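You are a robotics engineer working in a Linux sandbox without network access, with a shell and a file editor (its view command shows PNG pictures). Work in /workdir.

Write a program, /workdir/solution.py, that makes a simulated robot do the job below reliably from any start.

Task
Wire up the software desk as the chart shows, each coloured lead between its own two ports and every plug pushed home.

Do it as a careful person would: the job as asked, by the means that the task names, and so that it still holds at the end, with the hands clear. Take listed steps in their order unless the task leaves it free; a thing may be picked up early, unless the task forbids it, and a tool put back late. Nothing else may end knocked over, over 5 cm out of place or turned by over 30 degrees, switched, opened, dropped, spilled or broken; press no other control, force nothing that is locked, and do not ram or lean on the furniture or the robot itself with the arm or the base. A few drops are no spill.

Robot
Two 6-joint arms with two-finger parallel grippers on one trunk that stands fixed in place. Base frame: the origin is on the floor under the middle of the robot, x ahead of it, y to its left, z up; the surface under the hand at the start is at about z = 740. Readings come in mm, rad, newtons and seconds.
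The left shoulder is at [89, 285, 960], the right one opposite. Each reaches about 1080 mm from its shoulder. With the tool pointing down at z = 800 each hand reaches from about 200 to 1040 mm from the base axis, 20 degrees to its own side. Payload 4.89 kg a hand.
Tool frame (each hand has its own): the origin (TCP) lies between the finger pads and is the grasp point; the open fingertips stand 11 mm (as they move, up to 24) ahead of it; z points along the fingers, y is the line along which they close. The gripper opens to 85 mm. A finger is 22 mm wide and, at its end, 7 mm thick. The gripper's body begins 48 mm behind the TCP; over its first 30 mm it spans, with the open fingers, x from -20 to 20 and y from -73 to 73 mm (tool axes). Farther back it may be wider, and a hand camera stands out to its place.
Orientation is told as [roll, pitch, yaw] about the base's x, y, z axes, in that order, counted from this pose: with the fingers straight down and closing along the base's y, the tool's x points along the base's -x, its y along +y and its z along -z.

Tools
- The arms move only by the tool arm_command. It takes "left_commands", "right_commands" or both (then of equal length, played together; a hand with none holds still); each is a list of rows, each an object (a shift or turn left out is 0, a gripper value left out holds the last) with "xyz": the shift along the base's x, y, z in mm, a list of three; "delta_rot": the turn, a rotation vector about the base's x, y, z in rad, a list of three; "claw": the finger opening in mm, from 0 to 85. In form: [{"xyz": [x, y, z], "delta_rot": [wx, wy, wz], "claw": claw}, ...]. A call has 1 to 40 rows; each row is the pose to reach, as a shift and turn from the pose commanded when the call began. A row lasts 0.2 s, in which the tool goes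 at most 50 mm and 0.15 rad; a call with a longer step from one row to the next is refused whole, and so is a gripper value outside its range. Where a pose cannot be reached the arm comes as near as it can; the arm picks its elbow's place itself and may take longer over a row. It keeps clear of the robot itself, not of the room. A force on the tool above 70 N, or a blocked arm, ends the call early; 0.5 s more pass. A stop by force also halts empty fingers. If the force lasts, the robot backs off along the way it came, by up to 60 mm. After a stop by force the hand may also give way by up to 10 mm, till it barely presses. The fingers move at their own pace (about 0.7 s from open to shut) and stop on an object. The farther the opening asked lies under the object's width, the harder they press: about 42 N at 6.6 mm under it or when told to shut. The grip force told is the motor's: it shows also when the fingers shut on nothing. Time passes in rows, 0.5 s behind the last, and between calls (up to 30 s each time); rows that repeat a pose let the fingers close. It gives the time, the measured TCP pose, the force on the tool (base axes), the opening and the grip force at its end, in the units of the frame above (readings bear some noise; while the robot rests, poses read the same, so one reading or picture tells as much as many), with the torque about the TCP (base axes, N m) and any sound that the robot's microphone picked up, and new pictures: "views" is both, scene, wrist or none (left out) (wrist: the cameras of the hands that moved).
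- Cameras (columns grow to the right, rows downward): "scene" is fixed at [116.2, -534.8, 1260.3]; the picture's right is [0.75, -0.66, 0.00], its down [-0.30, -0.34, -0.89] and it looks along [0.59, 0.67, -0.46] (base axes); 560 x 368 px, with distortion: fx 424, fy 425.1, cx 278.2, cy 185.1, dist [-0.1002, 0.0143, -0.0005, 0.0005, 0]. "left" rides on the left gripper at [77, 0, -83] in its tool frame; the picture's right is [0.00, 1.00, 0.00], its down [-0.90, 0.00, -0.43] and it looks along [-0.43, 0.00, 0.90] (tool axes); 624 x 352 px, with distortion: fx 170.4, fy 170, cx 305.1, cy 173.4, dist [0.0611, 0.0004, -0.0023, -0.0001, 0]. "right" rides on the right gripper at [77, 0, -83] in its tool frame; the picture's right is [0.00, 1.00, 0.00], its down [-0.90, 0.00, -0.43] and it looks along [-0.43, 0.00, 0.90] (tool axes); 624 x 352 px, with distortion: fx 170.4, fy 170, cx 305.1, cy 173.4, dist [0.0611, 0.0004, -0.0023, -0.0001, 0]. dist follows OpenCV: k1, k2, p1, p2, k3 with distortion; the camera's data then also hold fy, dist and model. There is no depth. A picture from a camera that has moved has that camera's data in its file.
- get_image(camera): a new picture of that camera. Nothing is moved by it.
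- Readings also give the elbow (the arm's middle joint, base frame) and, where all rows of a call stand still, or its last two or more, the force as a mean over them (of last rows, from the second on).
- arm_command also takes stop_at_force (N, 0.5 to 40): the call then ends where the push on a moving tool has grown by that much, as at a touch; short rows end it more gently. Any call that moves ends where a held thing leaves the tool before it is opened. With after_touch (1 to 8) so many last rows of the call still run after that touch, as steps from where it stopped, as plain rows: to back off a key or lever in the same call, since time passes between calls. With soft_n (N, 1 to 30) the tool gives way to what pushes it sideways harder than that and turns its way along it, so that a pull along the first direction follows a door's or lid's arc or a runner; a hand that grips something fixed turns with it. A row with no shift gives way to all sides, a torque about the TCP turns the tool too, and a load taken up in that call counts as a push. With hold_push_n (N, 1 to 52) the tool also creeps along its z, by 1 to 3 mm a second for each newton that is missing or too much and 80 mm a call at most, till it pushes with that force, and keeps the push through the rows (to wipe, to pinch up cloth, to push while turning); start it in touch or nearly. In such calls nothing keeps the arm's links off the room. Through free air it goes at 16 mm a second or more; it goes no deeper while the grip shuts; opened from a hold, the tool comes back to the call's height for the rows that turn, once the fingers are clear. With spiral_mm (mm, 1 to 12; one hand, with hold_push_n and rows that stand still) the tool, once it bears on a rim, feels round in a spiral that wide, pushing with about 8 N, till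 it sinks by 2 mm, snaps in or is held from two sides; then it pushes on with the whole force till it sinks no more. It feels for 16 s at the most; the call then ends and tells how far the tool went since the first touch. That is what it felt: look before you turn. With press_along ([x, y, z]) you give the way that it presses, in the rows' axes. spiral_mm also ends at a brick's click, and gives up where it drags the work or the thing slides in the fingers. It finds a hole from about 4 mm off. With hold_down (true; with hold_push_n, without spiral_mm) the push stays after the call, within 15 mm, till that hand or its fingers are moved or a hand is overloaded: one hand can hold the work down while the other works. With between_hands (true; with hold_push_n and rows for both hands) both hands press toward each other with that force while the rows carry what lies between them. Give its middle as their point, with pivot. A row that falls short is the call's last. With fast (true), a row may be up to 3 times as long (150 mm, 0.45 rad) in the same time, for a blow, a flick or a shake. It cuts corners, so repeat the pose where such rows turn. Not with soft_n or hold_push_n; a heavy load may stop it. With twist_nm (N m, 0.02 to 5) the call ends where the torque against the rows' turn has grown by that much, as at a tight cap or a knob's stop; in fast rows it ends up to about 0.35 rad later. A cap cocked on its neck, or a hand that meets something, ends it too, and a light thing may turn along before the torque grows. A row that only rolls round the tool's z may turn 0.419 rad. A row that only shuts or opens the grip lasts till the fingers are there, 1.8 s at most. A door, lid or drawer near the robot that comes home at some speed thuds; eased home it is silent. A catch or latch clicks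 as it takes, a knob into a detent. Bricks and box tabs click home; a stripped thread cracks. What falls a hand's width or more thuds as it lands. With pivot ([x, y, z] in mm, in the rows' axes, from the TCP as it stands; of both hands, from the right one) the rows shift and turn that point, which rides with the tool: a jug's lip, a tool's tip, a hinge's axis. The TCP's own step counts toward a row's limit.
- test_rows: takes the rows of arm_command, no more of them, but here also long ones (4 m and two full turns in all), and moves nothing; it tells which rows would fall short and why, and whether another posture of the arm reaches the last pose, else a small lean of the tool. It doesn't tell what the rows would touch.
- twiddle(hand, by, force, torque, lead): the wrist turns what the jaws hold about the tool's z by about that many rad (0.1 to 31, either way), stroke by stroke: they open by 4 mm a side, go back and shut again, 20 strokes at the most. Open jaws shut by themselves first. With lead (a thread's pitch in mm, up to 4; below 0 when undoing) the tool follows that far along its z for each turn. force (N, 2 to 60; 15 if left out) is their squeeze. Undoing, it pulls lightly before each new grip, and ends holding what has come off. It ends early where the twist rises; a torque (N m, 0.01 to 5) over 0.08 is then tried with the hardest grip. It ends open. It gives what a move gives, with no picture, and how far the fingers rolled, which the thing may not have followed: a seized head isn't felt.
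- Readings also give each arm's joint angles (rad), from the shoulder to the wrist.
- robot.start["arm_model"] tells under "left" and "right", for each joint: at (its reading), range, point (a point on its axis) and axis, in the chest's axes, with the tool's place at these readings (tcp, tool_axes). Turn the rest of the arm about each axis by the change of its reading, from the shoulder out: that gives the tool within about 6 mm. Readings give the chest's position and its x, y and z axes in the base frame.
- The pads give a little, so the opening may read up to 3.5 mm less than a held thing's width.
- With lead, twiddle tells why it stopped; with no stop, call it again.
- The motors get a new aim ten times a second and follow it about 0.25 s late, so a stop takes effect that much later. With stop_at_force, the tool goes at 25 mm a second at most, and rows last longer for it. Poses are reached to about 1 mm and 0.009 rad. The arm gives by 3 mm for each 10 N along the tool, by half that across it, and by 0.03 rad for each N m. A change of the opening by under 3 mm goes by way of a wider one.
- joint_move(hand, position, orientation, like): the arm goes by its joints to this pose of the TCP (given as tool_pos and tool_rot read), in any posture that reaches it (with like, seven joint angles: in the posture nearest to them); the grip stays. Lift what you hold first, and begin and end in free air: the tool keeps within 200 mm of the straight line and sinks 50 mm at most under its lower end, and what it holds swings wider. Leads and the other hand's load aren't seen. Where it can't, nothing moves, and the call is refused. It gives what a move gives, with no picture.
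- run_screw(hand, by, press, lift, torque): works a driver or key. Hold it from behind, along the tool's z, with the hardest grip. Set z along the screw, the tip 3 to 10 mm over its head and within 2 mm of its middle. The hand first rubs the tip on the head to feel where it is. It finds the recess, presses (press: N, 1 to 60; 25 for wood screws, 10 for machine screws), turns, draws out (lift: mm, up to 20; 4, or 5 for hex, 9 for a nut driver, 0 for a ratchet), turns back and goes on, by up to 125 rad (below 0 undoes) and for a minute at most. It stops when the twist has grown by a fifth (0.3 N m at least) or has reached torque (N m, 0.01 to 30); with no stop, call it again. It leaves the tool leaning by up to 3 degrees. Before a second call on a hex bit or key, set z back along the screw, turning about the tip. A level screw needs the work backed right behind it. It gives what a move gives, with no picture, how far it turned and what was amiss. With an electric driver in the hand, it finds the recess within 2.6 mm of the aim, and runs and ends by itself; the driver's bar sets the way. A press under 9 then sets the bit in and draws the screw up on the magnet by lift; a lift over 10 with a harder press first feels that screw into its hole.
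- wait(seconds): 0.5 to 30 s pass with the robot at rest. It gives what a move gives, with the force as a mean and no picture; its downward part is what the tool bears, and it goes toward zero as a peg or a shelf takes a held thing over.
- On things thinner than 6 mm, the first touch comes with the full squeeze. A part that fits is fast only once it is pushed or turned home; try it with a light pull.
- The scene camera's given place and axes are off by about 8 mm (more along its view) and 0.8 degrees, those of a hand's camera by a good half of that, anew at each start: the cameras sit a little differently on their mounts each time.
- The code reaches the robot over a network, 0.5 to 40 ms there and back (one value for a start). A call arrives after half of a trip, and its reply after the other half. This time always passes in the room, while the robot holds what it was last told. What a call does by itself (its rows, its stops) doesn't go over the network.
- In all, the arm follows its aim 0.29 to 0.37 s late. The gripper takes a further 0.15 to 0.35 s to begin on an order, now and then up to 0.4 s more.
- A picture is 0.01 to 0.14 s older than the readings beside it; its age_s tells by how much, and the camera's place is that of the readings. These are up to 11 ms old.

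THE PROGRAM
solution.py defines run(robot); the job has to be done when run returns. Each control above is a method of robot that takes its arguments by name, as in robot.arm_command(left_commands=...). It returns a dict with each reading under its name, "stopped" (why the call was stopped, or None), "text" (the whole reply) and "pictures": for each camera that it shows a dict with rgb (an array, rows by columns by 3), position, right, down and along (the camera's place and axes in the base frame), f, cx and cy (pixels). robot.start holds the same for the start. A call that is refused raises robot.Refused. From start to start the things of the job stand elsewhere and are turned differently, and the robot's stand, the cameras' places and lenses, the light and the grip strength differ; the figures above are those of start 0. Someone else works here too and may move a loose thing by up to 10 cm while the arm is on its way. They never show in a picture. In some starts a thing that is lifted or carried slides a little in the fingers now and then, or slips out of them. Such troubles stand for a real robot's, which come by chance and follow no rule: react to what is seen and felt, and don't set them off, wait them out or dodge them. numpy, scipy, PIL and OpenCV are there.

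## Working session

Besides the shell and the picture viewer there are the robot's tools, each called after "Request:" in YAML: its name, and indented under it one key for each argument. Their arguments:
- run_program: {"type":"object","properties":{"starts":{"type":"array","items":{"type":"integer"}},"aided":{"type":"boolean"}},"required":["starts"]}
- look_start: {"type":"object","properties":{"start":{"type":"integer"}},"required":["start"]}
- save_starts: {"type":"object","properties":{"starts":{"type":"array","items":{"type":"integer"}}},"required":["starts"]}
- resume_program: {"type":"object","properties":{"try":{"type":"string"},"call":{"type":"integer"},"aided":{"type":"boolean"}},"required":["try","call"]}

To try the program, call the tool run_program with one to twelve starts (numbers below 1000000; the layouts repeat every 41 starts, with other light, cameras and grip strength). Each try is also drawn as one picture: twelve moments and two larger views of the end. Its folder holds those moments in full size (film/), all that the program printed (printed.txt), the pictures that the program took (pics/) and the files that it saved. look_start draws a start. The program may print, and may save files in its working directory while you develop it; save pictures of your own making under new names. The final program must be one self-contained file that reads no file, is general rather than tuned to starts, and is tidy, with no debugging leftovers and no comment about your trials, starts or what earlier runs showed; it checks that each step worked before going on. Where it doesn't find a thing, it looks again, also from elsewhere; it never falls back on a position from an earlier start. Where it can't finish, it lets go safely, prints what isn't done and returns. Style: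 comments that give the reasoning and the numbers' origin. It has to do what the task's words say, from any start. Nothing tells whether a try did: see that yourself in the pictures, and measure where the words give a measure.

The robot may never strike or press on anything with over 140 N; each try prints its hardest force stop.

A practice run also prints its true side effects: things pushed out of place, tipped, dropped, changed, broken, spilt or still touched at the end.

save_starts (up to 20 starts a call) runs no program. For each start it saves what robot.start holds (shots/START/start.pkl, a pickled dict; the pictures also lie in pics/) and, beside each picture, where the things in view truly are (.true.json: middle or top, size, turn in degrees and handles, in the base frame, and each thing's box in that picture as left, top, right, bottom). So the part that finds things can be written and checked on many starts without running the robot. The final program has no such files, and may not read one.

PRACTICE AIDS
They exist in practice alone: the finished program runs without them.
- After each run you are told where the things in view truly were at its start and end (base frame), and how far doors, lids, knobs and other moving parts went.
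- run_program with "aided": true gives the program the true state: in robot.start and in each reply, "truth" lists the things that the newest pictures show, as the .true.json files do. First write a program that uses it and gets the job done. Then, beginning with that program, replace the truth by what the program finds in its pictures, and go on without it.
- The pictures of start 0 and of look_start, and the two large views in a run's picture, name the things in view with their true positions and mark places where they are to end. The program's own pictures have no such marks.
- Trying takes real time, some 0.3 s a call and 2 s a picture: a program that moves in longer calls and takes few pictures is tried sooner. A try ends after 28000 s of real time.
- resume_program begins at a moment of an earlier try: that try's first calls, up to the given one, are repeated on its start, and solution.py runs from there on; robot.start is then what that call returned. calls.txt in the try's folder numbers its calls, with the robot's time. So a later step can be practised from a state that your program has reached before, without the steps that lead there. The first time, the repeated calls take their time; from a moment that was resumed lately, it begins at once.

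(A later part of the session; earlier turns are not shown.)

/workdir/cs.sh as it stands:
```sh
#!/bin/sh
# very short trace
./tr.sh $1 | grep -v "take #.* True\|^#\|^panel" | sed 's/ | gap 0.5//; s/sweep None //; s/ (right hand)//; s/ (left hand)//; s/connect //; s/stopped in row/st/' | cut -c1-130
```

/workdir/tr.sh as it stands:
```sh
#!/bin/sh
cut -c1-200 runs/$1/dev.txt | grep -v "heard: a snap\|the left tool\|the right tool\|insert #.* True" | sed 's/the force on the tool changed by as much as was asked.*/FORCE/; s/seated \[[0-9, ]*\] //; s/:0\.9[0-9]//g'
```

```bash
cd /workdir && ls && cat build.sh && wc -l src/*.py && ./cs.sh 021_start87 | tail -60
```

```text
__pycache__
build.sh
c1.py
c2.py
c3.py
c4.py
c5.py
c6.py
c7.py
calls.py
cs.sh
dev.py
e1.py
e2.py
e3.py
e4.py
e5.py
ed.py
exp.py
film.py
films.py
hv.py
inj.py
inj2.py
lib.py
mkexp.py
mont.py
old
pics
runs
shots
solution.py
src
start0
t1.py
t10.py
t11.py
t12.py
t13.py
t14.py
t15.py
t16.py
t17.py
t18.py
t19.py
t2.py
t3.py
t4.py
t5.py
t6.py
t7.py
t8.py
t9.py
tr.sh
v
z2.py
z3.py
zoom.py
#!/bin/sh
cd /workdir; cat src/[1-6]*.py > solution.py; [ "$1" = final ] || cat dev.py $1 >> solution.py; python -m py_compile solution.py && wc -l solution.py
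  103 src/1_facts.py
  190 src/2_panel.py
  369 src/3_leads.py
  408 src/4_plan.py
  118 src/5_robot.py
  453 src/6_job.py
 1641 total
  10 yellow right (530,47,4) yaw -26 back 19.5 tilt 10 sw 0 open 26 cost 1.1
  7 yellow right (491,25,5) yaw -27 back 22.5 tilt 15 sw 0 open 20 cost 2.3
  11 white right (446,52,4) yaw -2 back 16.5 tilt 10 sw 0 open 26 cost 1.1
  9 white right (402,45,6) yaw 8 back 16.5 tilt 15 sw 0 open 22 cost 1.9
  INJ refuse 9
    laid #68 (415,100,38) [-36. -12.  17.] roll 35
The white plug for flasher POWER: it did not snap home.
  0 red left (84,116,5) yaw 10 back 19.5 tilt 10 sw 0 open 20 cost 0.6
  INJ refuse 0
    laid #83 (84,100,36) [36. -8.  5.] roll 35
The red plug for supply +: it did not snap home.
  0 red left (69,91,5) yaw -4 back 19.5 tilt 10 sw 0 open 20 cost 0.6
  2 red left (119,90,5) yaw -28 back 19.5 tilt 10 sw 0 open 20 cost 0.5
  9 white right (383,56,5) yaw 32 back 16.5 tilt 15 sw 0 open 22 cost 3.5
    insert #136 False past home [ 1.3 -5.6 -3.5] w 0.0
The white plug for flasher POWER: it slipped from the fingers.
  askew {9}
  PRESS 9 the fingers did not close on it at its port
The white plug for flasher POWER: the fingers did not close on it at its port.
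  PRESS 9 None
  8 blue right (349,81,6) yaw -5 back 22.5 tilt 21 sw 0 open 24 cost 2.3
  6 green left (239,101,4) yaw -24 back 16.5 tilt 15 sw 0 open 19 cost 1.2
  ASIDE for 5: 4 blue left (308,74,6) yaw 18 sweep [ 2. 22.] back 16.5 tilt 21 sw 0 open 24 cost 8.2
    laid #208 (286,126,27) [  0. -21.  18.] roll 0
  5 green left (203,70,4) yaw 41 back 16.5 tilt 15 sw 0 open 19 cost 1.2
  4 blue left (277,110,6) yaw 43 back 19.5 tilt 21 sw 0 open 24 cost 1.1
  3 black left (28,118,5) yaw 26 back 22.5 tilt 15 sw 0 open 20 cost 2.6
  1 black left (-11,139,5) yaw 43 back 19.5 tilt 10 sw 0 open 20 cost 0.5
     #287 st 10: FORCE
  PRESS 8 None
     #301 st 6: FORCE
  PRESS 10 None
All twelve plugs are home.
SUMMARY seated 12 tries {0: 2, 4: 2, 8: 2, 10: 2, 9: 4} tows 0 pops 0 clock 1141 real 1942 cpu 256
```

```bash
cd /workdir && cat src/1_facts.py src/2_*.py
```

```text
"""Wire up the software desk: six coloured leads, each between the two ports that the chart gives it.

The hand cameras first find the row of devices and, from its twelve ports, the errors of their own
mounts. Then the work goes in rounds: look at the desk from six places, choose a plug that is free to
grasp and won't bury another, carry it to its port and push it in until it snaps. A plug that can't be
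grasped is freed first: a cable is swept off it, a neighbour is parted from it, or it is towed out by its
own cable; only as a last resort is a plug above it pulled out again. Every round starts from new
pictures, so a lead that was moved, dropped or pulled out is simply found again.

Lengths are in mm, angles in rad, forces in N. Places on the desk are told as (u, out, height):
to the right of the first port, in front of the devices' faces, and above the desk top.
"""
import re
from functools import lru_cache, partial
from itertools import permutations, product

import cv2
import numpy as np
from scipy import ndimage
from scipy.optimize import least_squares
from scipy.sparse.csgraph import connected_components
from scipy.spatial.distance import cdist
from scipy.spatial.transform import Rotation

# ---------------------------------------------------------------------------------------------------
# The equipment. Sizes and colours are measured in hand-camera pictures; where it stands is found anew.
# ---------------------------------------------------------------------------------------------------
DESK_Z = 740.0  # as the robot's description gives it; a first guess that the calibration refines
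DESK_U = (-52.0, 622.0)  # the bare wood; beyond it lie the mats of the neighbouring desks
GROOVE_U = (-68.0, -55.0)  # the dark gap to the desk on the left
DESK_OUT = 320.0  # the desk's near edge
PORT_HEIGHT = 32.0
IVORY, BLUE, SLATE, ORANGE = (205, 203, 190), (45, 90, 160), (52, 54, 56), (215, 100, 35)
RED, BLACK, WOOD = (200, 50, 45), (35, 35, 35), (200, 185, 145)

# Left edge, right edge, height and colour of supply, tester, speaker, flasher and hub. Their faces are flush.
DEVICES = [(-30, 76, 95, IVORY), (92, 268, 65, BLUE), (284, 376, 105, SLATE),
           (392, 488, 61, ORANGE), (504, 604, 61, IVORY)]

# Name, u, colour of the face, hole (diameter, or width and height) and colour of the disc round it.
PORTS = [("supply +", 0, IVORY, (5,), RED),
         ("supply -", 46, IVORY, (5,), BLACK),
         ("tester +", 114, BLUE, (5,), RED),
         ("tester -", 158, BLUE, (5,), BLACK),
         ("tester SERVICE", 202, BLUE, (13, 9.5), None),
         ("tester AUDIO", 246, BLUE, (4.4,), None),
         ("speaker LINE", 308, SLATE, (4.4,), None),
         ("speaker 5V", 352, SLATE, (6.5,), None),
         ("flasher SERVICE", 417, ORANGE, (13, 9.5), None),
         ("flasher POWER", 463, ORANGE, (9.3, 3.5), None),
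         ("hub 1", 530, IVORY, (13, 5.5), None),
         ("hub 2", 578, IVORY, (13, 5.5), None)]
PORT_U = np.array([port[1] for port in PORTS], float)

# The chart behind the devices: for each lead its two ports, left one first, and the plug that each takes.
CHART = {"red": {0: "banana", 2: "banana"},
         "black": {1: "banana", 3: "banana"},
         "blue": {4: "network", 8: "network"},
         "green": {5: "audio", 6: "audio"},
         "yellow": {7: "barrel", 10: "usb-a"},
         "white": {9: "usb-c", 11: "usb-a"}}
COLOUR_AT = {port: colour for colour, ends in CHART.items() for port in ends}

# Width, height and length of a plug's coloured body, and the length of the metal tip ahead of it.
KINDS = {"banana": (10, 10, 32, 17), "audio": (9, 9, 27, 14), "network": (14, 11, 28, 13),
         "barrel": (10, 10, 28, 10), "usb-a": (16, 8, 28, 9), "usb-c": (12, 6.5, 24, 7)}
SLEEVE = 10.0  # the stiff, tapered sleeve behind every body
CABLE = 4.0  # thickness of the cables
LEAD = 430.0  # length of a lead between the middles of its plugs

# From the robot's description.
SIDES = ("left", "right")
UP = np.array([0.0, 0.0, 1.0])
FINGERS_DOWN = np.diag([-1.0, 1.0, -1.0])  # the tool's axes at roll = pitch = yaw = 0
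CAMERA_AT = np.array([77.0, 0.0, -83.0])  # in the tool's axes
FINGERTIP = 24.0  # how far nearly shut fingers reach beyond the TCP
PAD = 11.0  # half a finger's width


def attitude(yaw, tilt):
    """The tool's axes with the fingers closing across the heading yaw and leaning forward by tilt."""
    return Rotation.from_euler("xyz", [0, -tilt, yaw]).as_matrix() @ FINGERS_DOWN


def heading(yaw):
    return np.array([np.cos(yaw), np.sin(yaw), 0.0])


def ramp(value, zero_at, one_at):
    """A soft threshold: 0 at zero_at and beyond, 1 at one_at and beyond."""
    return np.clip((value - zero_at) / (one_at - zero_at), 0, 1)


def distance_to(points, others):
    """How far each point is from the nearest of the others, seen from above."""
    return cdist(points[:, :2], others[:, :2]).min(1, initial=np.inf)


def tool_pose(reply, side):
    axes = Rotation.from_euler("xyz", reply[side + "_tool_rot"]).as_matrix() @ FINGERS_DOWN
    return np.array(reply[side + "_tool_pos"], float), axes


# ---------------------------------------------------------------------------------------------------
# Finding the devices and calibrating the hand cameras
# ---------------------------------------------------------------------------------------------------
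FINGER_ROW = 196  # below this row of a hand camera's picture the gripper itself comes into view
PORT_SCALE = 4  # samples per mm when a port is matched


class View:
    """A hand camera's picture and the place it was taken from."""

    def __init__(self, reply, side):
        self.side, self.picture = side, reply["pictures"][side]
        self.rgb = np.asarray(self.picture["rgb"])
        # The axes are told rounded, so they are made orthonormal again.
        a, _, b = np.linalg.svd(np.array([self.picture[name] for name in ("right", "down", "along")], float).T)
        self.told_axes = a @ b
        place, axes = tool_pose(reply, side)
        self.told_place = place + axes @ CAMERA_AT
        self.mount(np.zeros(6))

    def mount(self, error):
        """Correct the camera's pose by the shift and turn of its mount, both in its own axes."""
        self.place = self.told_place + self.told_axes @ error[:3]
        self.axes = self.told_axes @ Rotation.from_rotvec(error[3:]).as_matrix()
        return self

    def project(self, points):
        q = (points - self.place) @ self.axes
        depth = np.maximum(q[..., 2], 1.0)
        x, y = np.clip(q[..., 0] / depth, -4, 4), np.clip(q[..., 1] / depth, -4, 4)
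        k1, k2, p1, p2, k3 = self.picture["dist"]
        r2 = x * x + y * y
        radial = 1 + r2 * (k1 + r2 * (k2 + r2 * k3))
        column = self.picture["f"] * (x * radial + 2 * p1 * x * y + p2 * (r2 + 2 * x * x)) + self.picture["cx"]
        row = self.picture["fy"] * (y * radial + p1 * (r2 + 2 * y * y) + 2 * p2 * x * y) + self.picture["cy"]
        return np.stack([column, row], -1)

    def rays(self):
        """The line of sight of every pixel, in the base frame."""
        rows, columns = self.rgb.shape[:2]
        pixels = np.stack(np.meshgrid(np.arange(columns), np.arange(rows)), -1).astype(np.float32)
        p = self.picture
        lens = np.array([[p["f"], 0, p["cx"]], [0, p["fy"], p["cy"]], [0, 0, 1]])
        flat = cv2.undistortPoints(pixels.reshape(-1, 1, 2), lens, np.array(p["dist"], float))
        return np.dstack([flat.reshape(rows, columns, 2), np.ones((rows, columns))]) @ self.axes.T

    def sample(self, points, images, how=cv2.INTER_LINEAR):
        """What each of the images holds at a grid of points; 0 outside the picture."""
        pixels = self.project(points).astype(np.float32)
        return [cv2.remap(image, pixels, None, how) for image in images]

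    def shows(self, points, rows=FINGER_ROW):
        column, row = np.moveaxis(self.project(points), -1, 0)
        return (column > 1) & (column < self.rgb.shape[1] - 2) & (row > 1) & (row < rows)


class Panel:
    """The frame of the devices' faces, with its origin on the desk under the first port."""

    def __init__(self, x, y, desk_z, yaw):
        self.pose = np.array([x, y, desk_z, yaw], float)
        self.origin, self.desk_z, self.yaw = self.pose[:3], desk_z, yaw
        self.inward, self.along = heading(yaw), heading(yaw - np.pi / 2)

    def point(self, u, out, height):
        u, out, height = (np.asarray(a, float)[..., None] for a in np.broadcast_arrays(u, out, height))
        return self.origin + u * self.along - out * self.inward + height * UP

    def local(self, points):
        q = points - self.origin
        return q @ self.along, -q @ self.inward, q[..., 2]

    def port(self, port):
        return self.point(PORT_U[port], 0, PORT_HEIGHT)

    def camera_pose(self, u, out, height, yaw=0.0, tilt=0.0):
        """The tool pose that puts the hand's camera at this place; yaw and tilt in degrees."""
        axes = attitude(self.yaw + np.radians(yaw), np.radians(tilt))
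        return self.point(u, out, height) - axes @ CAMERA_AT, axes


def front_picture(u, height):
    """How the row of devices looks from the front."""
    picture = np.zeros(u.shape + (3,), np.float32) + np.float32((110, 100, 80))  # shade in the gaps
    for left, right, _, colour in DEVICES:
        picture[(u > left) & (u < right)] = colour
    for _, at, _, hole, disc in PORTS:
        if disc:
            picture[np.hypot(u - at, height - PORT_HEIGHT) < 9] = disc
        picture[(abs(u - at) < hole[0] / 2) & (abs(height - PORT_HEIGHT) < hole[-1] / 2)] = BLACK
    picture[height < 0] = WOOD
    return cv2.GaussianBlur(picture, (0, 0), 1.0)


def find_panel(view):
    """Try upright planes at many distances and turns, and slide the front picture along each.

    Returns the best panel, good to about 10 mm, and its correlation.
    """
    def search(distances, yaws, step):
        u, height = np.meshgrid(np.arange(-30, 606, step), np.arange(54, -19, -step))
        model = front_picture(u, height)
        wide_u, wide_height = np.meshgrid(np.arange(-540, 540, step), height[:, 0])
        image = cv2.GaussianBlur(view.rgb.astype(np.float32), (0, 0), step / 4)
        best = (-1.0, distances[0], yaws[0], 0.0)
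        for x, yaw in product(distances, yaws):
            points = Panel(x, 0, DESK_Z, yaw).point(wide_u, 0, wide_height)
            (strip,), shown = view.sample(points, [image]), view.shows(points, len(image))
            if shown.mean() > 0.2:
                strip[~shown] = strip[shown].mean(0)
                score = cv2.matchTemplate(strip, model, cv2.TM_CCOEFF_NORMED)[0]
                best = max(best, (score.max(), x, yaw, wide_u[0, score.argmax()] - u[0, 0]))
        return best

    _, x, yaw, _ = search(np.arange(650, 1050, 12), np.radians(np.arange(-24, 25, 3)), 6.0)
    score, x, yaw, shift = search(x + np.arange(-12, 13, 3), yaw + np.radians(np.arange(-3, 4)), 3.0)
    return Panel(*Panel(x, 0, DESK_Z, yaw).point(shift, 0, 0), yaw), score


def port_picture(port):
    """How an empty port looks from the front: a dark hole in a thin metal rim."""
    _, _, face, hole, disc = PORTS[port]
    half = (11, 11) if disc else (hole[0] / 2 + 4, hole[-1] / 2 + 4)
    u, height = np.meshgrid(*[np.arange(-int(a * PORT_SCALE), int(a * PORT_SCALE) + 1) / PORT_SCALE for a in half])
    if len(hole) == 1:
        outside = np.hypot(u, height) - hole[0] / 2
    else:
        outside = np.maximum(abs(u) - hole[0] / 2, abs(height) - hole[1] / 2)
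    picture = np.zeros(u.shape + (3,), np.float32) + np.float32(face)
    if disc:
        picture[np.hypot(u, height) < 9] = disc
    picture[outside < 0.9] = (140, 138, 130)
    picture[outside < 0] = (45, 42, 36)
    return cv2.GaussianBlur(picture, (0, 0), 0.4 * PORT_SCALE)


def find_port(view, panel, port, reach):
    """The pixel of a port's middle, looked for within reach of where it is expected, or None."""
    ray = panel.port(port) - view.place
    too_oblique = abs(ray @ panel.along) > 1.2 * (ray @ panel.inward)
    if too_oblique or not view.shows(panel.point(PORT_U[port] + np.array([-12, 12]), 0, PORT_HEIGHT + 8)).all():
        return None
    model = port_picture(port)
    half_height, half_u = (n // 2 + reach * PORT_SCALE for n in model.shape[:2])
    u, height = np.meshgrid(*[np.arange(-n, n + 1) / PORT_SCALE for n in (half_u, half_height)])
    patch, = view.sample(panel.point(PORT_U[port] + u, 0, PORT_HEIGHT + height), [view.rgb], cv2.INTER_CUBIC)
    score = cv2.matchTemplate(patch.astype(np.float32), model, cv2.TM_CCOEFF_NORMED)
    i, j = np.unravel_index(score.argmax(), score.shape)
    if score[i, j] < 0.6 or min(i, j) == 0 or max(i, j) == len(score) - 1:
        return None

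    def summit(a, b, c):  # of the parabola through three neighbouring scores
        return 0.5 * (a - c) / min(a - 2 * b + c, -1e-9)

    du = (j + summit(*score[i, j - 1:j + 2])) / PORT_SCALE - reach
    dh = (i + summit(*score[i - 1:i + 2, j])) / PORT_SCALE - reach
    return view.project(panel.point(PORT_U[port] + du, 0, PORT_HEIGHT + dh))


def calibrate(views, panel, mounts, reaches):
    """Fit the panel's pose and both cameras' mounts to the ports in the views, once for each reach.

    Returns them, the number of sightings of the camera with the fewest, and the median miss in pixels.
    """
    # The stated errors of a hand camera (about 4 mm, 0.008 rad) and the stated height of the desk act as
    # priors, weighed against the 0.15 px to which a port is located.
    spread = np.tile([4, 4, 4, 0.008, 0.008, 0.008], len(SIDES))
    for reach in reaches:
        sightings = []
        for view in views:
            found = {port: find_port(view.mount(mounts[view.side]), panel, port, reach) for port in COLOUR_AT}
            found = {port: pixel for port, pixel in found.items() if pixel is not None}
            if found:
                sightings.append((view, PORT_U[list(found)], np.array(list(found.values()))))
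        if not sightings:
            return panel, mounts, 0, np.inf

        def misses(x):
            trial, errors = Panel(*x[:4]), dict(zip(SIDES, x[4:].reshape(-1, 6)))
            pixels = [(view.mount(errors[view.side]).project(trial.point(u, 0, PORT_HEIGHT)) - seen).ravel()
                      for view, u, seen in sightings]
            return np.concatenate(pixels + [0.15 * x[4:] / spread, [0.15 * (x[2] - DESK_Z) / 0.3]])

        fit = least_squares(misses, np.concatenate([panel.pose] + [mounts[side] for side in SIDES]),
                            loss="soft_l1", f_scale=0.2, x_scale="jac")
        panel, mounts = Panel(*fit.x[:4]), dict(zip(SIDES, fit.x[4:].reshape(-1, 6)))
    counts = [sum(len(u) for view, u, _ in sightings if view.side == side) for side in SIDES]
    return panel, mounts, min(counts), np.median(np.hypot(*fit.fun[:2 * sum(counts)].reshape(-1, 2).T))
```

```bash
cd /workdir && cat src/5_robot.py src/6_job.py | head -330
```

```text
# ---------------------------------------------------------------------------------------------------
# Moving the hands. A pose is a pair: the TCP's place and the tool's axes.
# ---------------------------------------------------------------------------------------------------
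GENTLE = 5.0  # ends a guarded move: ten times the force's noise, and less than pulls a plug out
PUSH = 20.0  # a plug takes about 10 N to go home


def turn_between(start, end):
    return Rotation.from_matrix(end @ start.T).as_rotvec()


def turned(axes, turn):
    return Rotation.from_rotvec(turn).as_matrix() @ axes


def shifted(pose, shift):
    return pose[0] + shift, pose[1]


def withdrawn(pose, way):
    """The pose drawn back along the fingers."""
    return shifted(pose, -way * pose[1][:, 2])


class Hand:
    """One hand's readings and its aim: the pose last commanded, from which a call's rows count."""

    def __init__(self, side, reply):
        self.side = side
        self.read(reply)
        self.aim = self.pose

    def read(self, reply):
        self.pose = tool_pose(reply, self.side)
        self.place, self.width = self.pose[0], reply[self.side + "_width"]
        self.force = np.array(reply[self.side + "_wrist_force"], float)

    def holds(self, plug):
        """Whether the shut fingers are still on the plug's body; its sleeve is 3 mm or more thinner."""
        return self.width > plug.width - 2

    def path(self, poses, step):
        """The way through the poses, cut into rows well inside the limits of 50 mm and 0.15 rad."""
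        path = [self.aim]
        for goal, goal_axes in poses:
            place, axes = path[-1]
            turn = turn_between(axes, goal_axes)
            count = int(np.ceil(max(np.linalg.norm(goal - place) / step, np.linalg.norm(turn) / 0.12, 1)))
            path += [(place + k / count * (goal - place), turned(axes, k / count * turn)) for k in range(1, count + 1)]
        return path[1:]

    def row(self, pose):
        return {"xyz": (pose[0] - self.aim[0]).tolist(), "delta_rot": turn_between(self.aim[1], pose[1]).tolist()}

    def aim_at(self, goal, trust):
        """Take goal as the aim, moved toward the measured pose by the share trust."""
        place, axes = goal
        self.aim = place + trust * (self.place - place), turned(axes, trust * turn_between(axes, self.pose[1]))


class Robot:
    """Moves by absolute poses, and keeps what the microphone picks up."""

    def __init__(self, robot):
        self.robot, self.reply, self.heard = robot, robot.start, []
        self.hands = {side: Hand(side, robot.start) for side in SIDES}

    def command(self, **arguments):
        self.reply = self.robot.arm_command(**arguments)
        for line in re.findall(r"heard:(.*)", self.reply["text"]):
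            self.heard += re.findall(r"snap|pop", line)
        for hand in self.hands.values():
            hand.read(self.reply)

    def move(self, ways, claw=None, step=40.0, trust=0.4, **options):
        """Take each hand of ways ({hand: poses}) through its poses. True if all of them got there.

        claw is an opening for the first hand. The commanded pose is never told, so in free air the
        aim is drawn toward the readings by the share trust, which keeps it from drifting.
        """
        paths = {hand: hand.path(poses, step) for hand, poses in ways.items()}
        count = max(map(len, paths.values())) + 1  # one row at rest, for the arm's lag
        for first in range(0, count, 40):
            parts = {hand: [path[min(k, len(path) - 1)] for k in range(first, min(first + 40, count))]
                     for hand, path in paths.items()}
            rows = {hand.side + "_commands": [hand.row(pose) for pose in part] for hand, part in parts.items()}
            if claw is not None:
                next(iter(rows.values()))[0]["claw"] = float(claw)
            self.command(**rows, **options)
            short = any(np.linalg.norm(hand.place - part[-1][0]) > 10 for hand, part in parts.items())
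            failed = short or bool(self.reply["stopped"])
            for hand, part in parts.items():
                hand.aim_at(part[-1], 1.0 if failed else trust)
            if failed:
                return False
        return True

    def settle(self, hand, pose, free_along, within):
        """Correct the 1 or 2 mm that friction in the joints leaves, except along the way that comes next."""
        for _ in range(3):
            error = pose[0] - hand.place
            if np.linalg.norm(error - (error @ free_along) * free_along) < within:
                break
            hand.aim = hand.place, hand.aim[1]
            self.move({hand: [pose]}, trust=0.0, stop_at_force=GENTLE)

    def grip(self, hand, opening):
        self.command(**{hand.side + "_commands": [{"claw": float(min(opening, 85))}, {}, {}]})

    def push(self, hand, direction, spiral):
        """Press along direction, feeling round for the hole. True if a plug was heard to snap home."""
        before = len(self.heard)
        self.command(**{hand.side + "_commands": [{}] * 3}, hold_push_n=PUSH, spiral_mm=spiral,
                     press_along=direction.tolist())
        hand.aim = hand.pose
        return self.heard[before:][-1:] == ["snap"]


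# ---------------------------------------------------------------------------------------------------
# The job
# ---------------------------------------------------------------------------------------------------
TRAVEL_HEIGHT = 155.0  # of the TCP; the fingertips then clear the tallest device by 25 mm
HOVER = 50.0  # from this far above its grasp a plug is in full view of the hand's camera
CARRY_LIFT = 28.0  # above the ports, so that a carried plug passes over the seated ones
TIP_GAP = 5.0  # between a plug's tip and the face when the push begins
PATIENCE = 6  # a plug usually takes one or two steps; after this many it no longer goes ahead of the others
MOST_STEPS = PATIENCE * len(PORTS)
DETOUR = 7.0  # the cost of a step that only makes a plug easier to grasp

# Camera places (u, out, height, yaw, tilt) of the left and the right hand.
# For the calibration the ports are seen from near, from both sides and from above.
CALIBRATION = [((130, 170, 170, 0, 25), (450, 170, 170, 0, 25)),
               ((150, 160, 130, 30, 40), (470, 160, 130, 30, 40)),
               ((110, 160, 130, -30, 40), (430, 160, 130, -30, 40)),
               ((130, 105, 190, 0, 6), (450, 105, 190, 0, 6))]
# Cables run mostly toward the devices, so views side by side tell their heights.
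SURVEY = [((150, 280, 255), (440, 280, 255)), ((40, 110, 255), (370, 150, 255)), ((210, 150, 255), (540, 110, 255))]
# If a plug is missing: closer, and from the desk's ends.
SEARCH = [((150, 80, 200), (440, 80, 200)), ((-10, 200, 220), (600, 200, 220))]
# An idle hand waits high up on its own side, out of the other's reach.
PARKED = {side: (np.array([520.0, y, DESK_Z + 340]), FINGERS_DOWN) for side, y in zip(SIDES, (480, -480))}


class Job:
    def __init__(self, robot):
        self.robot = Robot(robot)
        self.hands = list(self.robot.hands.values())
        self.panel = self.mounts = None
        self.placed = set()  # ports where a plug was left, and has been seen ever since
        self.latched = set()  # those of them whose plug is known to be home
        self.askew, self.pressed = set(), set()  # those that want straightening, and those that have had it
        self.pops = 0  # how many of the pops heard have been looked into
        self.tries = dict.fromkeys(COLOUR_AT, 0)
        self.misses = dict.fromkeys(COLOUR_AT, 0)  # failed grasps since the plug was last moved
        self.pulled_for = {}  # for a port whose plug was pulled out again, the port whose plug lay under it
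        self.touched = []  # where leads were towed or parted, so that what didn't help isn't repeated

    # ----- looking -----

    def look(self, poses, **options):
        """Take both hands to their poses and return the reply with their pictures."""
        self.robot.move({hand: [pose] for hand, pose in zip(self.hands, poses)}, views="wrist", **options)
        return self.robot.reply

    def desk_views(self, stations):
        replies = [self.look([self.panel.camera_pose(*place) for place in station]) for station in stations]
        return [DeskView(reply, side, self.panel, self.mounts[side]) for reply in replies for side in SIDES]

    def find_devices(self):
        """Find the panel and calibrate the cameras, from another place if the first gives no sure answer."""
        for x, y in ((660, 0), (600, 100), (700, -100), (560, 0)):
            reply = self.look([(np.array([x, y + aside, DESK_Z + 190]), attitude(0, np.radians(35)))
                               for aside in (170, -170)])
            views = [View(reply, side) for side in SIDES]
            panel, score = max(map(find_panel, views), key=lambda found: found[1])
            if score < 0.55:  # the devices give 0.7 or more
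                continue
            panel, mounts, _, _ = calibrate(views, panel, dict.fromkeys(SIDES, np.zeros(6)), (14,))
            for station in CALIBRATION:
                reply = self.look([panel.camera_pose(*place) for place in station])
                views += [View(reply, side) for side in SIDES]
            self.panel, self.mounts, count, miss = calibrate(views, panel, mounts, (14, 6, 3))
            if count >= 10 and miss < 0.35:  # a good fit has about 25 sightings a camera and misses by 0.15 px
                return True
        self.panel = None
        return False

    def check_placed(self, views):
        """Forget the plugs that are no longer in their ports, and note those that were nudged askew."""
        gone, self.askew = set(), set()
        for port in self.placed:
            home = seated_plug(self.panel, port)
            plug = refit(views, home)
            along, across, up = home.local(plug.middle)
            # An empty port fits at 0 or less, a taken one at 0.65 or more and straight to about 2 degrees.
            if plug.fit < 0.3 or abs(across) > 6 or abs(up) > 8 or along < -home.tip:
                gone.add(port)
            elif abs(plug.yaw - home.yaw) > np.radians(4) and port not in self.pressed:
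                self.askew.add(port)
        pops = self.robot.heard.count("pop")
        if pops - self.pops > len(gone & self.latched):
            self.latched = set()  # one has come loose but still hangs in its port, which pictures can't tell
        self.placed, self.latched, self.pops = self.placed - gone, self.latched - gone, pops

    def survey(self):
        """Look at the desk, check the placed plugs, and find the loose plugs and the cables."""
        views = self.desk_views(SURVEY)
        self.check_placed(views)
        for stations in ([], SEARCH):
            views += self.desk_views(stations)
            for view, port in product(views, self.placed):
                view.blank(seated_plug(self.panel, port))
            loose = {}
            for colour, ends in CHART.items():
                ports = [port for port in ends if port not in self.placed]
                loose.update(find_loose_plugs(views, self.panel, colour, ports) if ports else {})
            if sum(plug.fit > LEAST_FIT for plug in loose.values()) + len(self.placed) == len(PORTS):
                break
        ends = {**loose, **{port: seated_plug(self.panel, port) for port in self.placed}}
        cables = mend_cables(find_cables(views, self.panel), ends.values())
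        for port, other in (pair for ports in CHART.values() for pair in permutations(ports)):
            stand_in = port not in ends and other in ends and hidden_plug(port, ends[other], cables)
            if stand_in:
                loose[port] = stand_in
        return Obstacles(self.panel, self.placed, loose, cables)

    # ----- moving one hand -----

    def approach(self, hand, pose, opening):
        """Bring the hand over a pose while the other makes room; returns its view from there, or None."""
        other, = (h for h in self.hands if h is not hand)
        hover = withdrawn(pose, HOVER)
        above = shifted(hover, (self.panel.desk_z + TRAVEL_HEIGHT - hover[0][2]) * UP)
        if not (self.robot.move({hand: [above], other: [PARKED[other.side]]}, claw=opening)
                and self.robot.move({hand: [hover]}, step=20, views="wrist")):
            return None
        return DeskView(self.robot.reply, hand.side, self.panel, self.mounts[hand.side])

    def sweep(self, hand, plug, grasp):
        """Push the cable off the plug with shut fingers, then open them there, which holds it aside."""
        robot, skimming = self.robot, grasp.skimming_pose(self.panel, plug)
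        entry = shifted(skimming, grasp.sweep)
        if not robot.move({hand: [withdrawn(entry, 35)]}, claw=0, step=10):
            return False
        robot.move({hand: [entry]}, step=4, stop_at_force=GENTLE)
        robot.settle(hand, entry, grasp.sweep / np.linalg.norm(grasp.sweep), 0.6)
        if not robot.move({hand: [skimming]}, step=3, trust=0.0, stop_at_force=GENTLE):
            return False
        robot.settle(hand, skimming, UP, 0.8)
        robot.grip(hand, grasp.opening)
        return True

    def come_down(self, hand, pose):
        """Go to just above a pose and get well centred on it."""
        near = withdrawn(pose, 14)
        arrived = self.robot.move({hand: [near]}, step=5, stop_at_force=GENTLE)
        if arrived:
            self.robot.settle(hand, near, UP, 0.8)
        return arrived

    def take(self, hand, pose, width, slack):
        """Go the last bit down and shut the fingers, unless something kept them more than slack too high."""
        for last in (False, True):
            if not self.robot.move({hand: [pose]}, step=2.5, trust=0.0, stop_at_force=GENTLE):
                hand.aim = hand.pose  # they have landed on a cable, and shall not press on it
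            if last or hand.place[2] - pose[0][2] < 1.5:
                break
            self.robot.grip(hand, width + 2)  # closer together they may slip off it
        if hand.place[2] - pose[0][2] > slack:
            return False
        self.robot.grip(hand, 0)
        return True

    def leave(self, hand):
        """Open the fingers and draw them out along their length, then up to travel height.

        Near the ports they open just enough. In the open they make room for a plug's length, or its
        springy cable may wedge it across between them.
        """
        self.robot.grip(hand, hand.width + 8 + 18 * ramp(self.panel.local(hand.place)[1], 65, 90))
        clear = withdrawn(hand.aim, 45)
        upright = attitude(np.arctan2(-clear[1][0, 1], clear[1][1, 1]), 0.0)
        poses = [clear, (np.append(clear[0][:2], max(clear[0][2], self.panel.desk_z + TRAVEL_HEIGHT)), upright)]
        for _ in range(4):
            if self.robot.move({hand: poses}, step=15, stop_at_force=GENTLE):
                return
            # A taut cable clings to a finger. It drops off once the hand goes a little the way it pulls.
            pull = np.append(hand.force[:2], 0)
            give = 20 * pull / max(np.linalg.norm(pull), 2.0)
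            self.robot.move({hand: [shifted(hand.pose, give)]}, step=5, stop_at_force=GENTLE)
            poses = [(np.append(hand.place[:2], poses[-1][0][2]), upright)]

    def carry(self, hand, poses, force=GENTLE):
        """Move with a held plug, stopping if its lead catches. True if it got there still in the fingers."""
        width = hand.width
        return self.robot.move({hand: poses}, stop_at_force=force) and hand.width > 0.65 * width

    # ----- the steps of the work -----

    def pick(self, hand, port, plug, grasp):
        """Grasp a loose plug. Returns it as last seen, and what went wrong or None."""
        panel = self.panel
        view = self.approach(hand, grasp.pose(panel, plug), grasp.opening)
        if view is None:
            return plug, "the hand did not get over it"
        seen = resting(panel, refit([view], plug))
        moved = np.linalg.norm((seen.middle - plug.middle)[:2]) > 5
        # The hand's own shadow can hide a plug, so one that is found there a second time is trusted.
        if (seen.fit < 0.25 or moved and seen.fit > SURE_FIT) and not self.misses[port]:
            return plug, "it no longer lay where it was seen"
        plug = seen if seen.fit > plug.fit - 0.05 and not moved else plug
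        pose = grasp.pose(panel, plug)
        in_place = self.come_down(hand, pose) if grasp.sweep is None else self.sweep(hand, plug, grasp)
        if not (in_place and self.take(hand, pose, plug.width, top_of(panel, plug) - grasp.gap - 2)):
            return plug, "something was in the fingers' way"
        # The pads read a plug's width to 0.4 mm, and a cable caught beside it adds 2 mm or more. Where no
        # cable is near, a square body may read up to its diagonal, as its lead's twist can roll it.
        excess = 0.42 * plug.width if plug.width == plug.height and grasp.cost < 5 else 1.2
        if -1.2 < hand.width - plug.width < excess:
            return plug, None
        if abs(hand.width - plug.height) < 1.2:  # the pictures were wrong about the side it lies on
            middle = plug.middle + (plug.width - plug.height) / 2 * UP
            return Plug(plug.colour, plug.kind, middle, plug.yaw, not plug.on_edge, plug.dip), None
        return plug, f"the fingers closed on {hand.width} mm"

    def connect(self, hand, obstacles, port, grasp, next_in=None):
        """Take a loose plug and push it home in its port. Returns what went wrong, or None.

        It is laid down in the open instead if it can't go in as it is held, or is to make room at the port next_in.
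        """
```

```bash
cd /workdir && cat src/5_robot.py src/6_job.py | tail -n +331
```

```text
        panel = self.panel
        plug, trouble = self.pick(hand, port, obstacles.loose[port], grasp)
        self.misses[port] = self.misses[port] + 1 if trouble else 0
        if trouble:
            return trouble
        held = hand.pose
        home = grasp.home_pose(panel, plug, port, hand.place)
        ready = shifted(home, -(plug.tip + TIP_GAP) * panel.inward)
        over = shifted(ready, CARRY_LIFT * UP - 12 * panel.inward)
        freed = shifted(withdrawn(held, 2), -way_from_under(obstacles, plug, grasp) * plug.ahead)
        lifted = withdrawn(freed, over[0][2] - freed[0][2])
        # It is turned toward the devices only when far enough out for its tip to pass their faces.
        turned_in = lifted[0] - max(0, panel.local(over[0])[1] + 10 - panel.local(lifted[0])[1]) * panel.inward, home[1]
        roll = np.radians(50) * plug.on_edge  # past its balance, from where it falls flat
        if not self.carry(hand, [withdrawn(held, 2), freed, lifted]):
            trouble = "its lead caught as it was lifted"
        elif next_in is None and not plug.on_edge and abs(grasp.swivel) < np.pi / 2:
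            if not self.carry(hand, [turned_in, over]):
                trouble = "its lead caught on the way"
            elif self.insert(hand, plug, port, ready):
                return None
            else:
                # Another plug may lie on top of it, held along unfelt. Such a stack topples at 27 degrees.
                trouble, roll = "it did not snap home", np.radians(35)
                self.robot.move({hand: [ready, over]}, step=15)
        if not hand.holds(plug):
            return "it slipped from the fingers"
        self.lay_down(hand, obstacles, plug, held, free_place(obstacles, port, plug, next_in), roll)
        return trouble

    def insert(self, hand, plug, port, ready):
        """Push the held plug home from the pose ready. True if it snapped.

        The push tips the hand forward by 3 or 4 degrees, and a plug that points down by 5 jams, so it
        sets out with its nose up. The second try, with a wider spiral, allows for a slide in the fingers.
        """
        robot, inward = self.robot, self.panel.inward
        tip = self.panel.port(port) - TIP_GAP * inward
        for spiral, nose_up in ((4, 3), (9, 8)):
            turn = np.radians(nose_up) * self.panel.along
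            start = tip + turned(ready[0] - tip, turn), turned(ready[1], turn)
            if not self.carry(hand, [shifted(start, -6 * inward), start]):
                return False
            self.placed.add(port)  # even if it slips from the fingers it may stay there, which the next look will tell
            robot.settle(hand, start, inward, 0.5)
            if robot.push(hand, inward, spiral):
                self.latched.add(port)
                return True
            if not hand.holds(plug):
                return False
            robot.move({hand: [shifted(hand.pose, ((start[0] - hand.place) @ inward) * inward)]}, step=5)
        return False

    def lay_down(self, hand, obstacles, plug, held, place, roll=0.0):
        """Put a plug that was grasped at the pose held down at another place, where it can be grasped afresh.

        Rolled about its length, it is let go just high enough for the lower finger to open (by 13 mm), and
        the hand leans to the side that keeps it off the devices and over this desk.
        """
        turn = (place.yaw - plug.yaw) * UP
        lift = 1 + plug.height / 2 * (np.cos(roll) - 1) + (plug.width / 2 + 13 + FINGER) * np.sin(roll)
        arm, axes = turned(held[0] - plug.middle, turn), turned(held[1], turn)
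        poses = [(place.middle + lift * UP + turned(arm, lean), turned(axes, lean))
                 for lean in (roll * place.ahead, -roll * place.ahead)]
        pose = min(poses, key=lambda pose: obstacles.solid_cost(obstacles.fixed, pose, plug.width + 26)
                   + 0.01 * abs(self.panel.local(withdrawn(pose, 100)[0])[0] - np.mean(DESK_U)))
        above = np.append(pose[0][:2], max(hand.place[2], pose[0][2] + 15))
        self.carry(hand, [(above, axes), (above, pose[1])], 2 * GENTLE)
        self.robot.move({hand: [pose]}, step=4, stop_at_force=GENTLE)

    def tow(self, hand, port, pinch, goal):
        """Pinch a cable and draw it to the goal, low over the desk, so that its plug slides into the open."""
        self.touched.append(pinch[0] - FINGERTIP * UP)
        # A cable sinks into the pads and reads 1.3 to 3.5 mm; two cables read twice that.
        if not (self.approach(hand, pinch, PINCH_OPENING) and self.come_down(hand, pinch)
                and self.take(hand, pinch, CABLE, 2) and 0.8 < hand.width < 2 * CABLE + 1):
            return "the fingers did not close on its cable"
        self.carry(hand, [withdrawn(pinch, TOW_GAP), goal])
        self.misses[port] = 0
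        return None

    def part(self, hand, port, pose):
        """Open the fingertips on the crack between two plugs, which rolls them apart, until they pass between them."""
        self.touched.append(pose[0] - FINGERTIP * UP)
        if not self.approach(hand, pose, 0):
            return "the hand did not get over it"
        for _ in range(3):
            self.robot.grip(hand, 0)
            if not self.come_down(hand, withdrawn(pose, 5)):
                return "something was in the fingers' way"
            through = self.robot.move({hand: [pose]}, step=1.5, trust=0.0, stop_at_force=GENTLE - 2)
            if not through:
                self.robot.move({hand: [withdrawn(hand.pose, -1.5)]}, trust=0.0)  # about 5 N, as the arm gives
            self.robot.grip(hand, PARTING)
            if through:
                break
            self.robot.move({hand: [withdrawn(pose, 20)]}, step=10)
        self.misses[port] = 0
        return None

    def take_seated(self, hand, port):
        """Grasp a plug in its port just as it would be held had it come from the desk. True if it is held.

        21 mm behind the body's front and leaning by 15 degrees, the gripper clears the tallest device.
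        """
        plug = seated_plug(self.panel, port)
        pose = fingers_at(self.panel, plug.point(plug.length / 2 - 21), plug.yaw, np.radians(15),
                          PORT_HEIGHT - plug.height / 2)
        return (self.approach(hand, pose, plug.width + 10) and self.come_down(hand, pose)
                and self.take(hand, pose, plug.width, 3) and hand.holds(plug))

    def press_home(self, hand, port):
        """Grasp a plug that stands in its port askew or maybe unlatched, push it, and try it with a light pull."""
        inward, plug = self.panel.inward, seated_plug(self.panel, port)
        self.pressed.add(port)
        if not self.take_seated(hand, port):
            return "the fingers did not close on it at its port"
        if not self.robot.push(hand, inward, 2):
            home = hand.pose
            if self.robot.move({hand: [shifted(home, -8 * inward)]}, step=0.5, stop_at_force=GENTLE - 2):
                self.latched.discard(port)
                ready = shifted(home, -(plug.tip + TIP_GAP) * inward)
                return None if self.insert(hand, plug, port, ready) else "it did not snap home"
            self.robot.push(hand, inward, 2)
        self.latched.add(port)
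        return None

    def unplug(self, hand, obstacles, port, buried):
        """Pull a seated plug straight out and lay it down in the open, to get at the one for the port buried."""
        inward, plug = self.panel.inward, seated_plug(self.panel, port)
        if not self.take_seated(hand, port):
            return f"the plug over it, at {PORTS[port][0]}, could not be grasped"
        held = hand.pose
        self.latched.discard(port)
        self.robot.move({hand: [shifted(held, -(plug.tip + 2 * TIP_GAP) * inward)]}, step=2, stop_at_force=PUSH)
        self.pops = self.robot.heard.count("pop")
        if (held[0] - hand.place) @ inward < plug.tip or not hand.holds(plug):
            return f"the plug over it, at {PORTS[port][0]}, did not come out"
        self.placed.discard(port)
        self.pulled_for[port] = buried
        self.pulled_for.pop(buried, None)
        self.carry(hand, [shifted(hand.aim, CARRY_LIFT * UP - 20 * inward)])
        lying = plug.moved((plug.height / 2 - PORT_HEIGHT) * UP - 70 * inward)
        self.lay_down(hand, obstacles, plug, held, free_place(obstacles, port, lying))
        return None

    def hand_for(self, *places):
        return min(self.hands, key=lambda hand: max(overreach(hand.side, place, 0) for place in places))

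    def plan(self, obstacles, port):
        """The cheapest next step for a loose plug, as its cost, the hand and a function that takes the step."""
        plug, steps = obstacles.loose[port], [(IMPOSSIBLE, None, None)]
        if plug.fit > LEAST_FIT:
            hand = self.hand_for(plug.middle, self.panel.port(port))
            grasp = best_grasp(obstacles, port, hand.side)
            # A grasp that has failed is worse than it looks, and so is one that only serves to turn the plug.
            cost = grasp.cost + 5 * self.misses[port] + 3 * (plug.on_edge or abs(plug.yaw) > WRIST)
            steps.append((cost, hand, partial(self.connect, hand, obstacles, port, grasp)))
        if steps[-1][0] > DETOUR:
            hand = self.hand_for(plug.middle)
            cost, *poses = best_tow(obstacles, port, hand.side, self.touched)
            steps.append((DETOUR + cost, hand, partial(self.tow, hand, port, *poses)))
            cost, pose = best_parting(obstacles, port, self.touched)
            steps.append((DETOUR + cost, hand, partial(self.part, hand, port, pose)))
            u, out, _ = self.panel.local(plug.middle)
            if under_ports(u, out, self.latched) > 0.3:
                above = min(self.latched, key=lambda seated: abs(PORT_U[seated] - u))
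                hand = self.hand_for(self.panel.port(above))
                # Undoing work comes after other steps have failed, and last of all if it only swaps the two again.
                cost = max(6, 15 - 3 * self.tries[port]) + 15 * (self.pulled_for.get(port) == above)
                steps.append((DETOUR + cost, hand, partial(self.unplug, hand, obstacles, above, port)))
        return min(steps, key=lambda step: step[0])

    def delay(self, obstacles, port, cost):
        """How much a plug should wait: one that is doubtful or awkward may be freed by moving the others."""
        doubt = 10 * max(0, SURE_FIT - obstacles.loose[port].fit)
        return 0.7 * cost + doubt + 0.7 * self.tries[port] + 15 * (self.pulled_for.get(port) in obstacles.loose)

    def choose(self, obstacles):
        """The port to work on next, the hand and the step; None if there is nothing that can be done."""
        plans = {port: self.plan(obstacles, port) for port in obstacles.loose}
        delays = {port: self.delay(obstacles, port, cost) for port, (cost, _, _) in plans.items() if cost < IMPOSSIBLE}
        # Straightening comes last, when nothing will nudge the plug again.
        unsure = self.askew if len(self.latched) == len(PORTS) else self.placed - self.latched
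        for port in sorted(unsure, key=self.tries.get):
            if self.tries[port] < PATIENCE or not delays:
                hand = self.hand_for(self.panel.port(port))
                return port, hand, partial(self.press_home, hand, port)
        if not delays:
            return None
        port = next_port(obstacles, delays)
        for other in delays if plans[port][2].func == self.connect else ():
            # A plug that this one would bury is dealt with first, while that is still easy.
            if other != port and self.tries[other] < PATIENCE and burial(obstacles, port, obstacles.loose[other]) > 0.3:
                _, hand, step = plans[other]
                only_aside = step.func == self.connect and self.tries[other] < 2
                return other, hand, partial(step, next_in=port) if only_aside else step
        return port, *plans[port][1:]

    def wire_up(self):
        if not self.find_devices():
            print("The devices were not found.")
            return
        idle = 0
        while idle < 3:  # fresh pictures may show a way that the last ones didn't
            obstacles = self.survey()
            done = len(self.latched) == len(PORTS) and not self.askew
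            if done or sum(self.tries.values()) == MOST_STEPS:
                return
            choice = self.choose(obstacles)
            idle = 0 if choice else idle + 1
            if choice:
                port, hand, step = choice
                self.tries[port] += 1
                trouble = step()
                self.leave(hand)
                if trouble:
                    print(f"The {COLOUR_AT[port]} plug for {PORTS[port][0]}: {trouble}.")

    def let_go(self):
        """Lower what a hand may hold onto the desk, and leave it there."""
        for hand in self.hands:
            if self.panel and self.panel.local(hand.place)[2] < TRAVEL_HEIGHT - 5:
                low = np.append(hand.place[:2], self.panel.desk_z + FINGERTIP + TOW_GAP), hand.pose[1]
                self.robot.move({hand: [low]}, step=4, stop_at_force=GENTLE)
                self.leave(hand)

    def finish(self):
        self.look(PARKED.values())
        missing = [f"{COLOUR_AT[port]} to {PORTS[port][0]}" for port in sorted(set(COLOUR_AT) - self.latched)]
        print("Not done: " + ", ".join(missing) + "." if missing else "All twelve plugs are home.")


def run(robot):
    job = Job(robot)
    try:
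        job.wire_up()
    except robot.Refused as refusal:
        print(f"The robot refused a move: {refusal}")
        job.let_go()
    job.finish()
```

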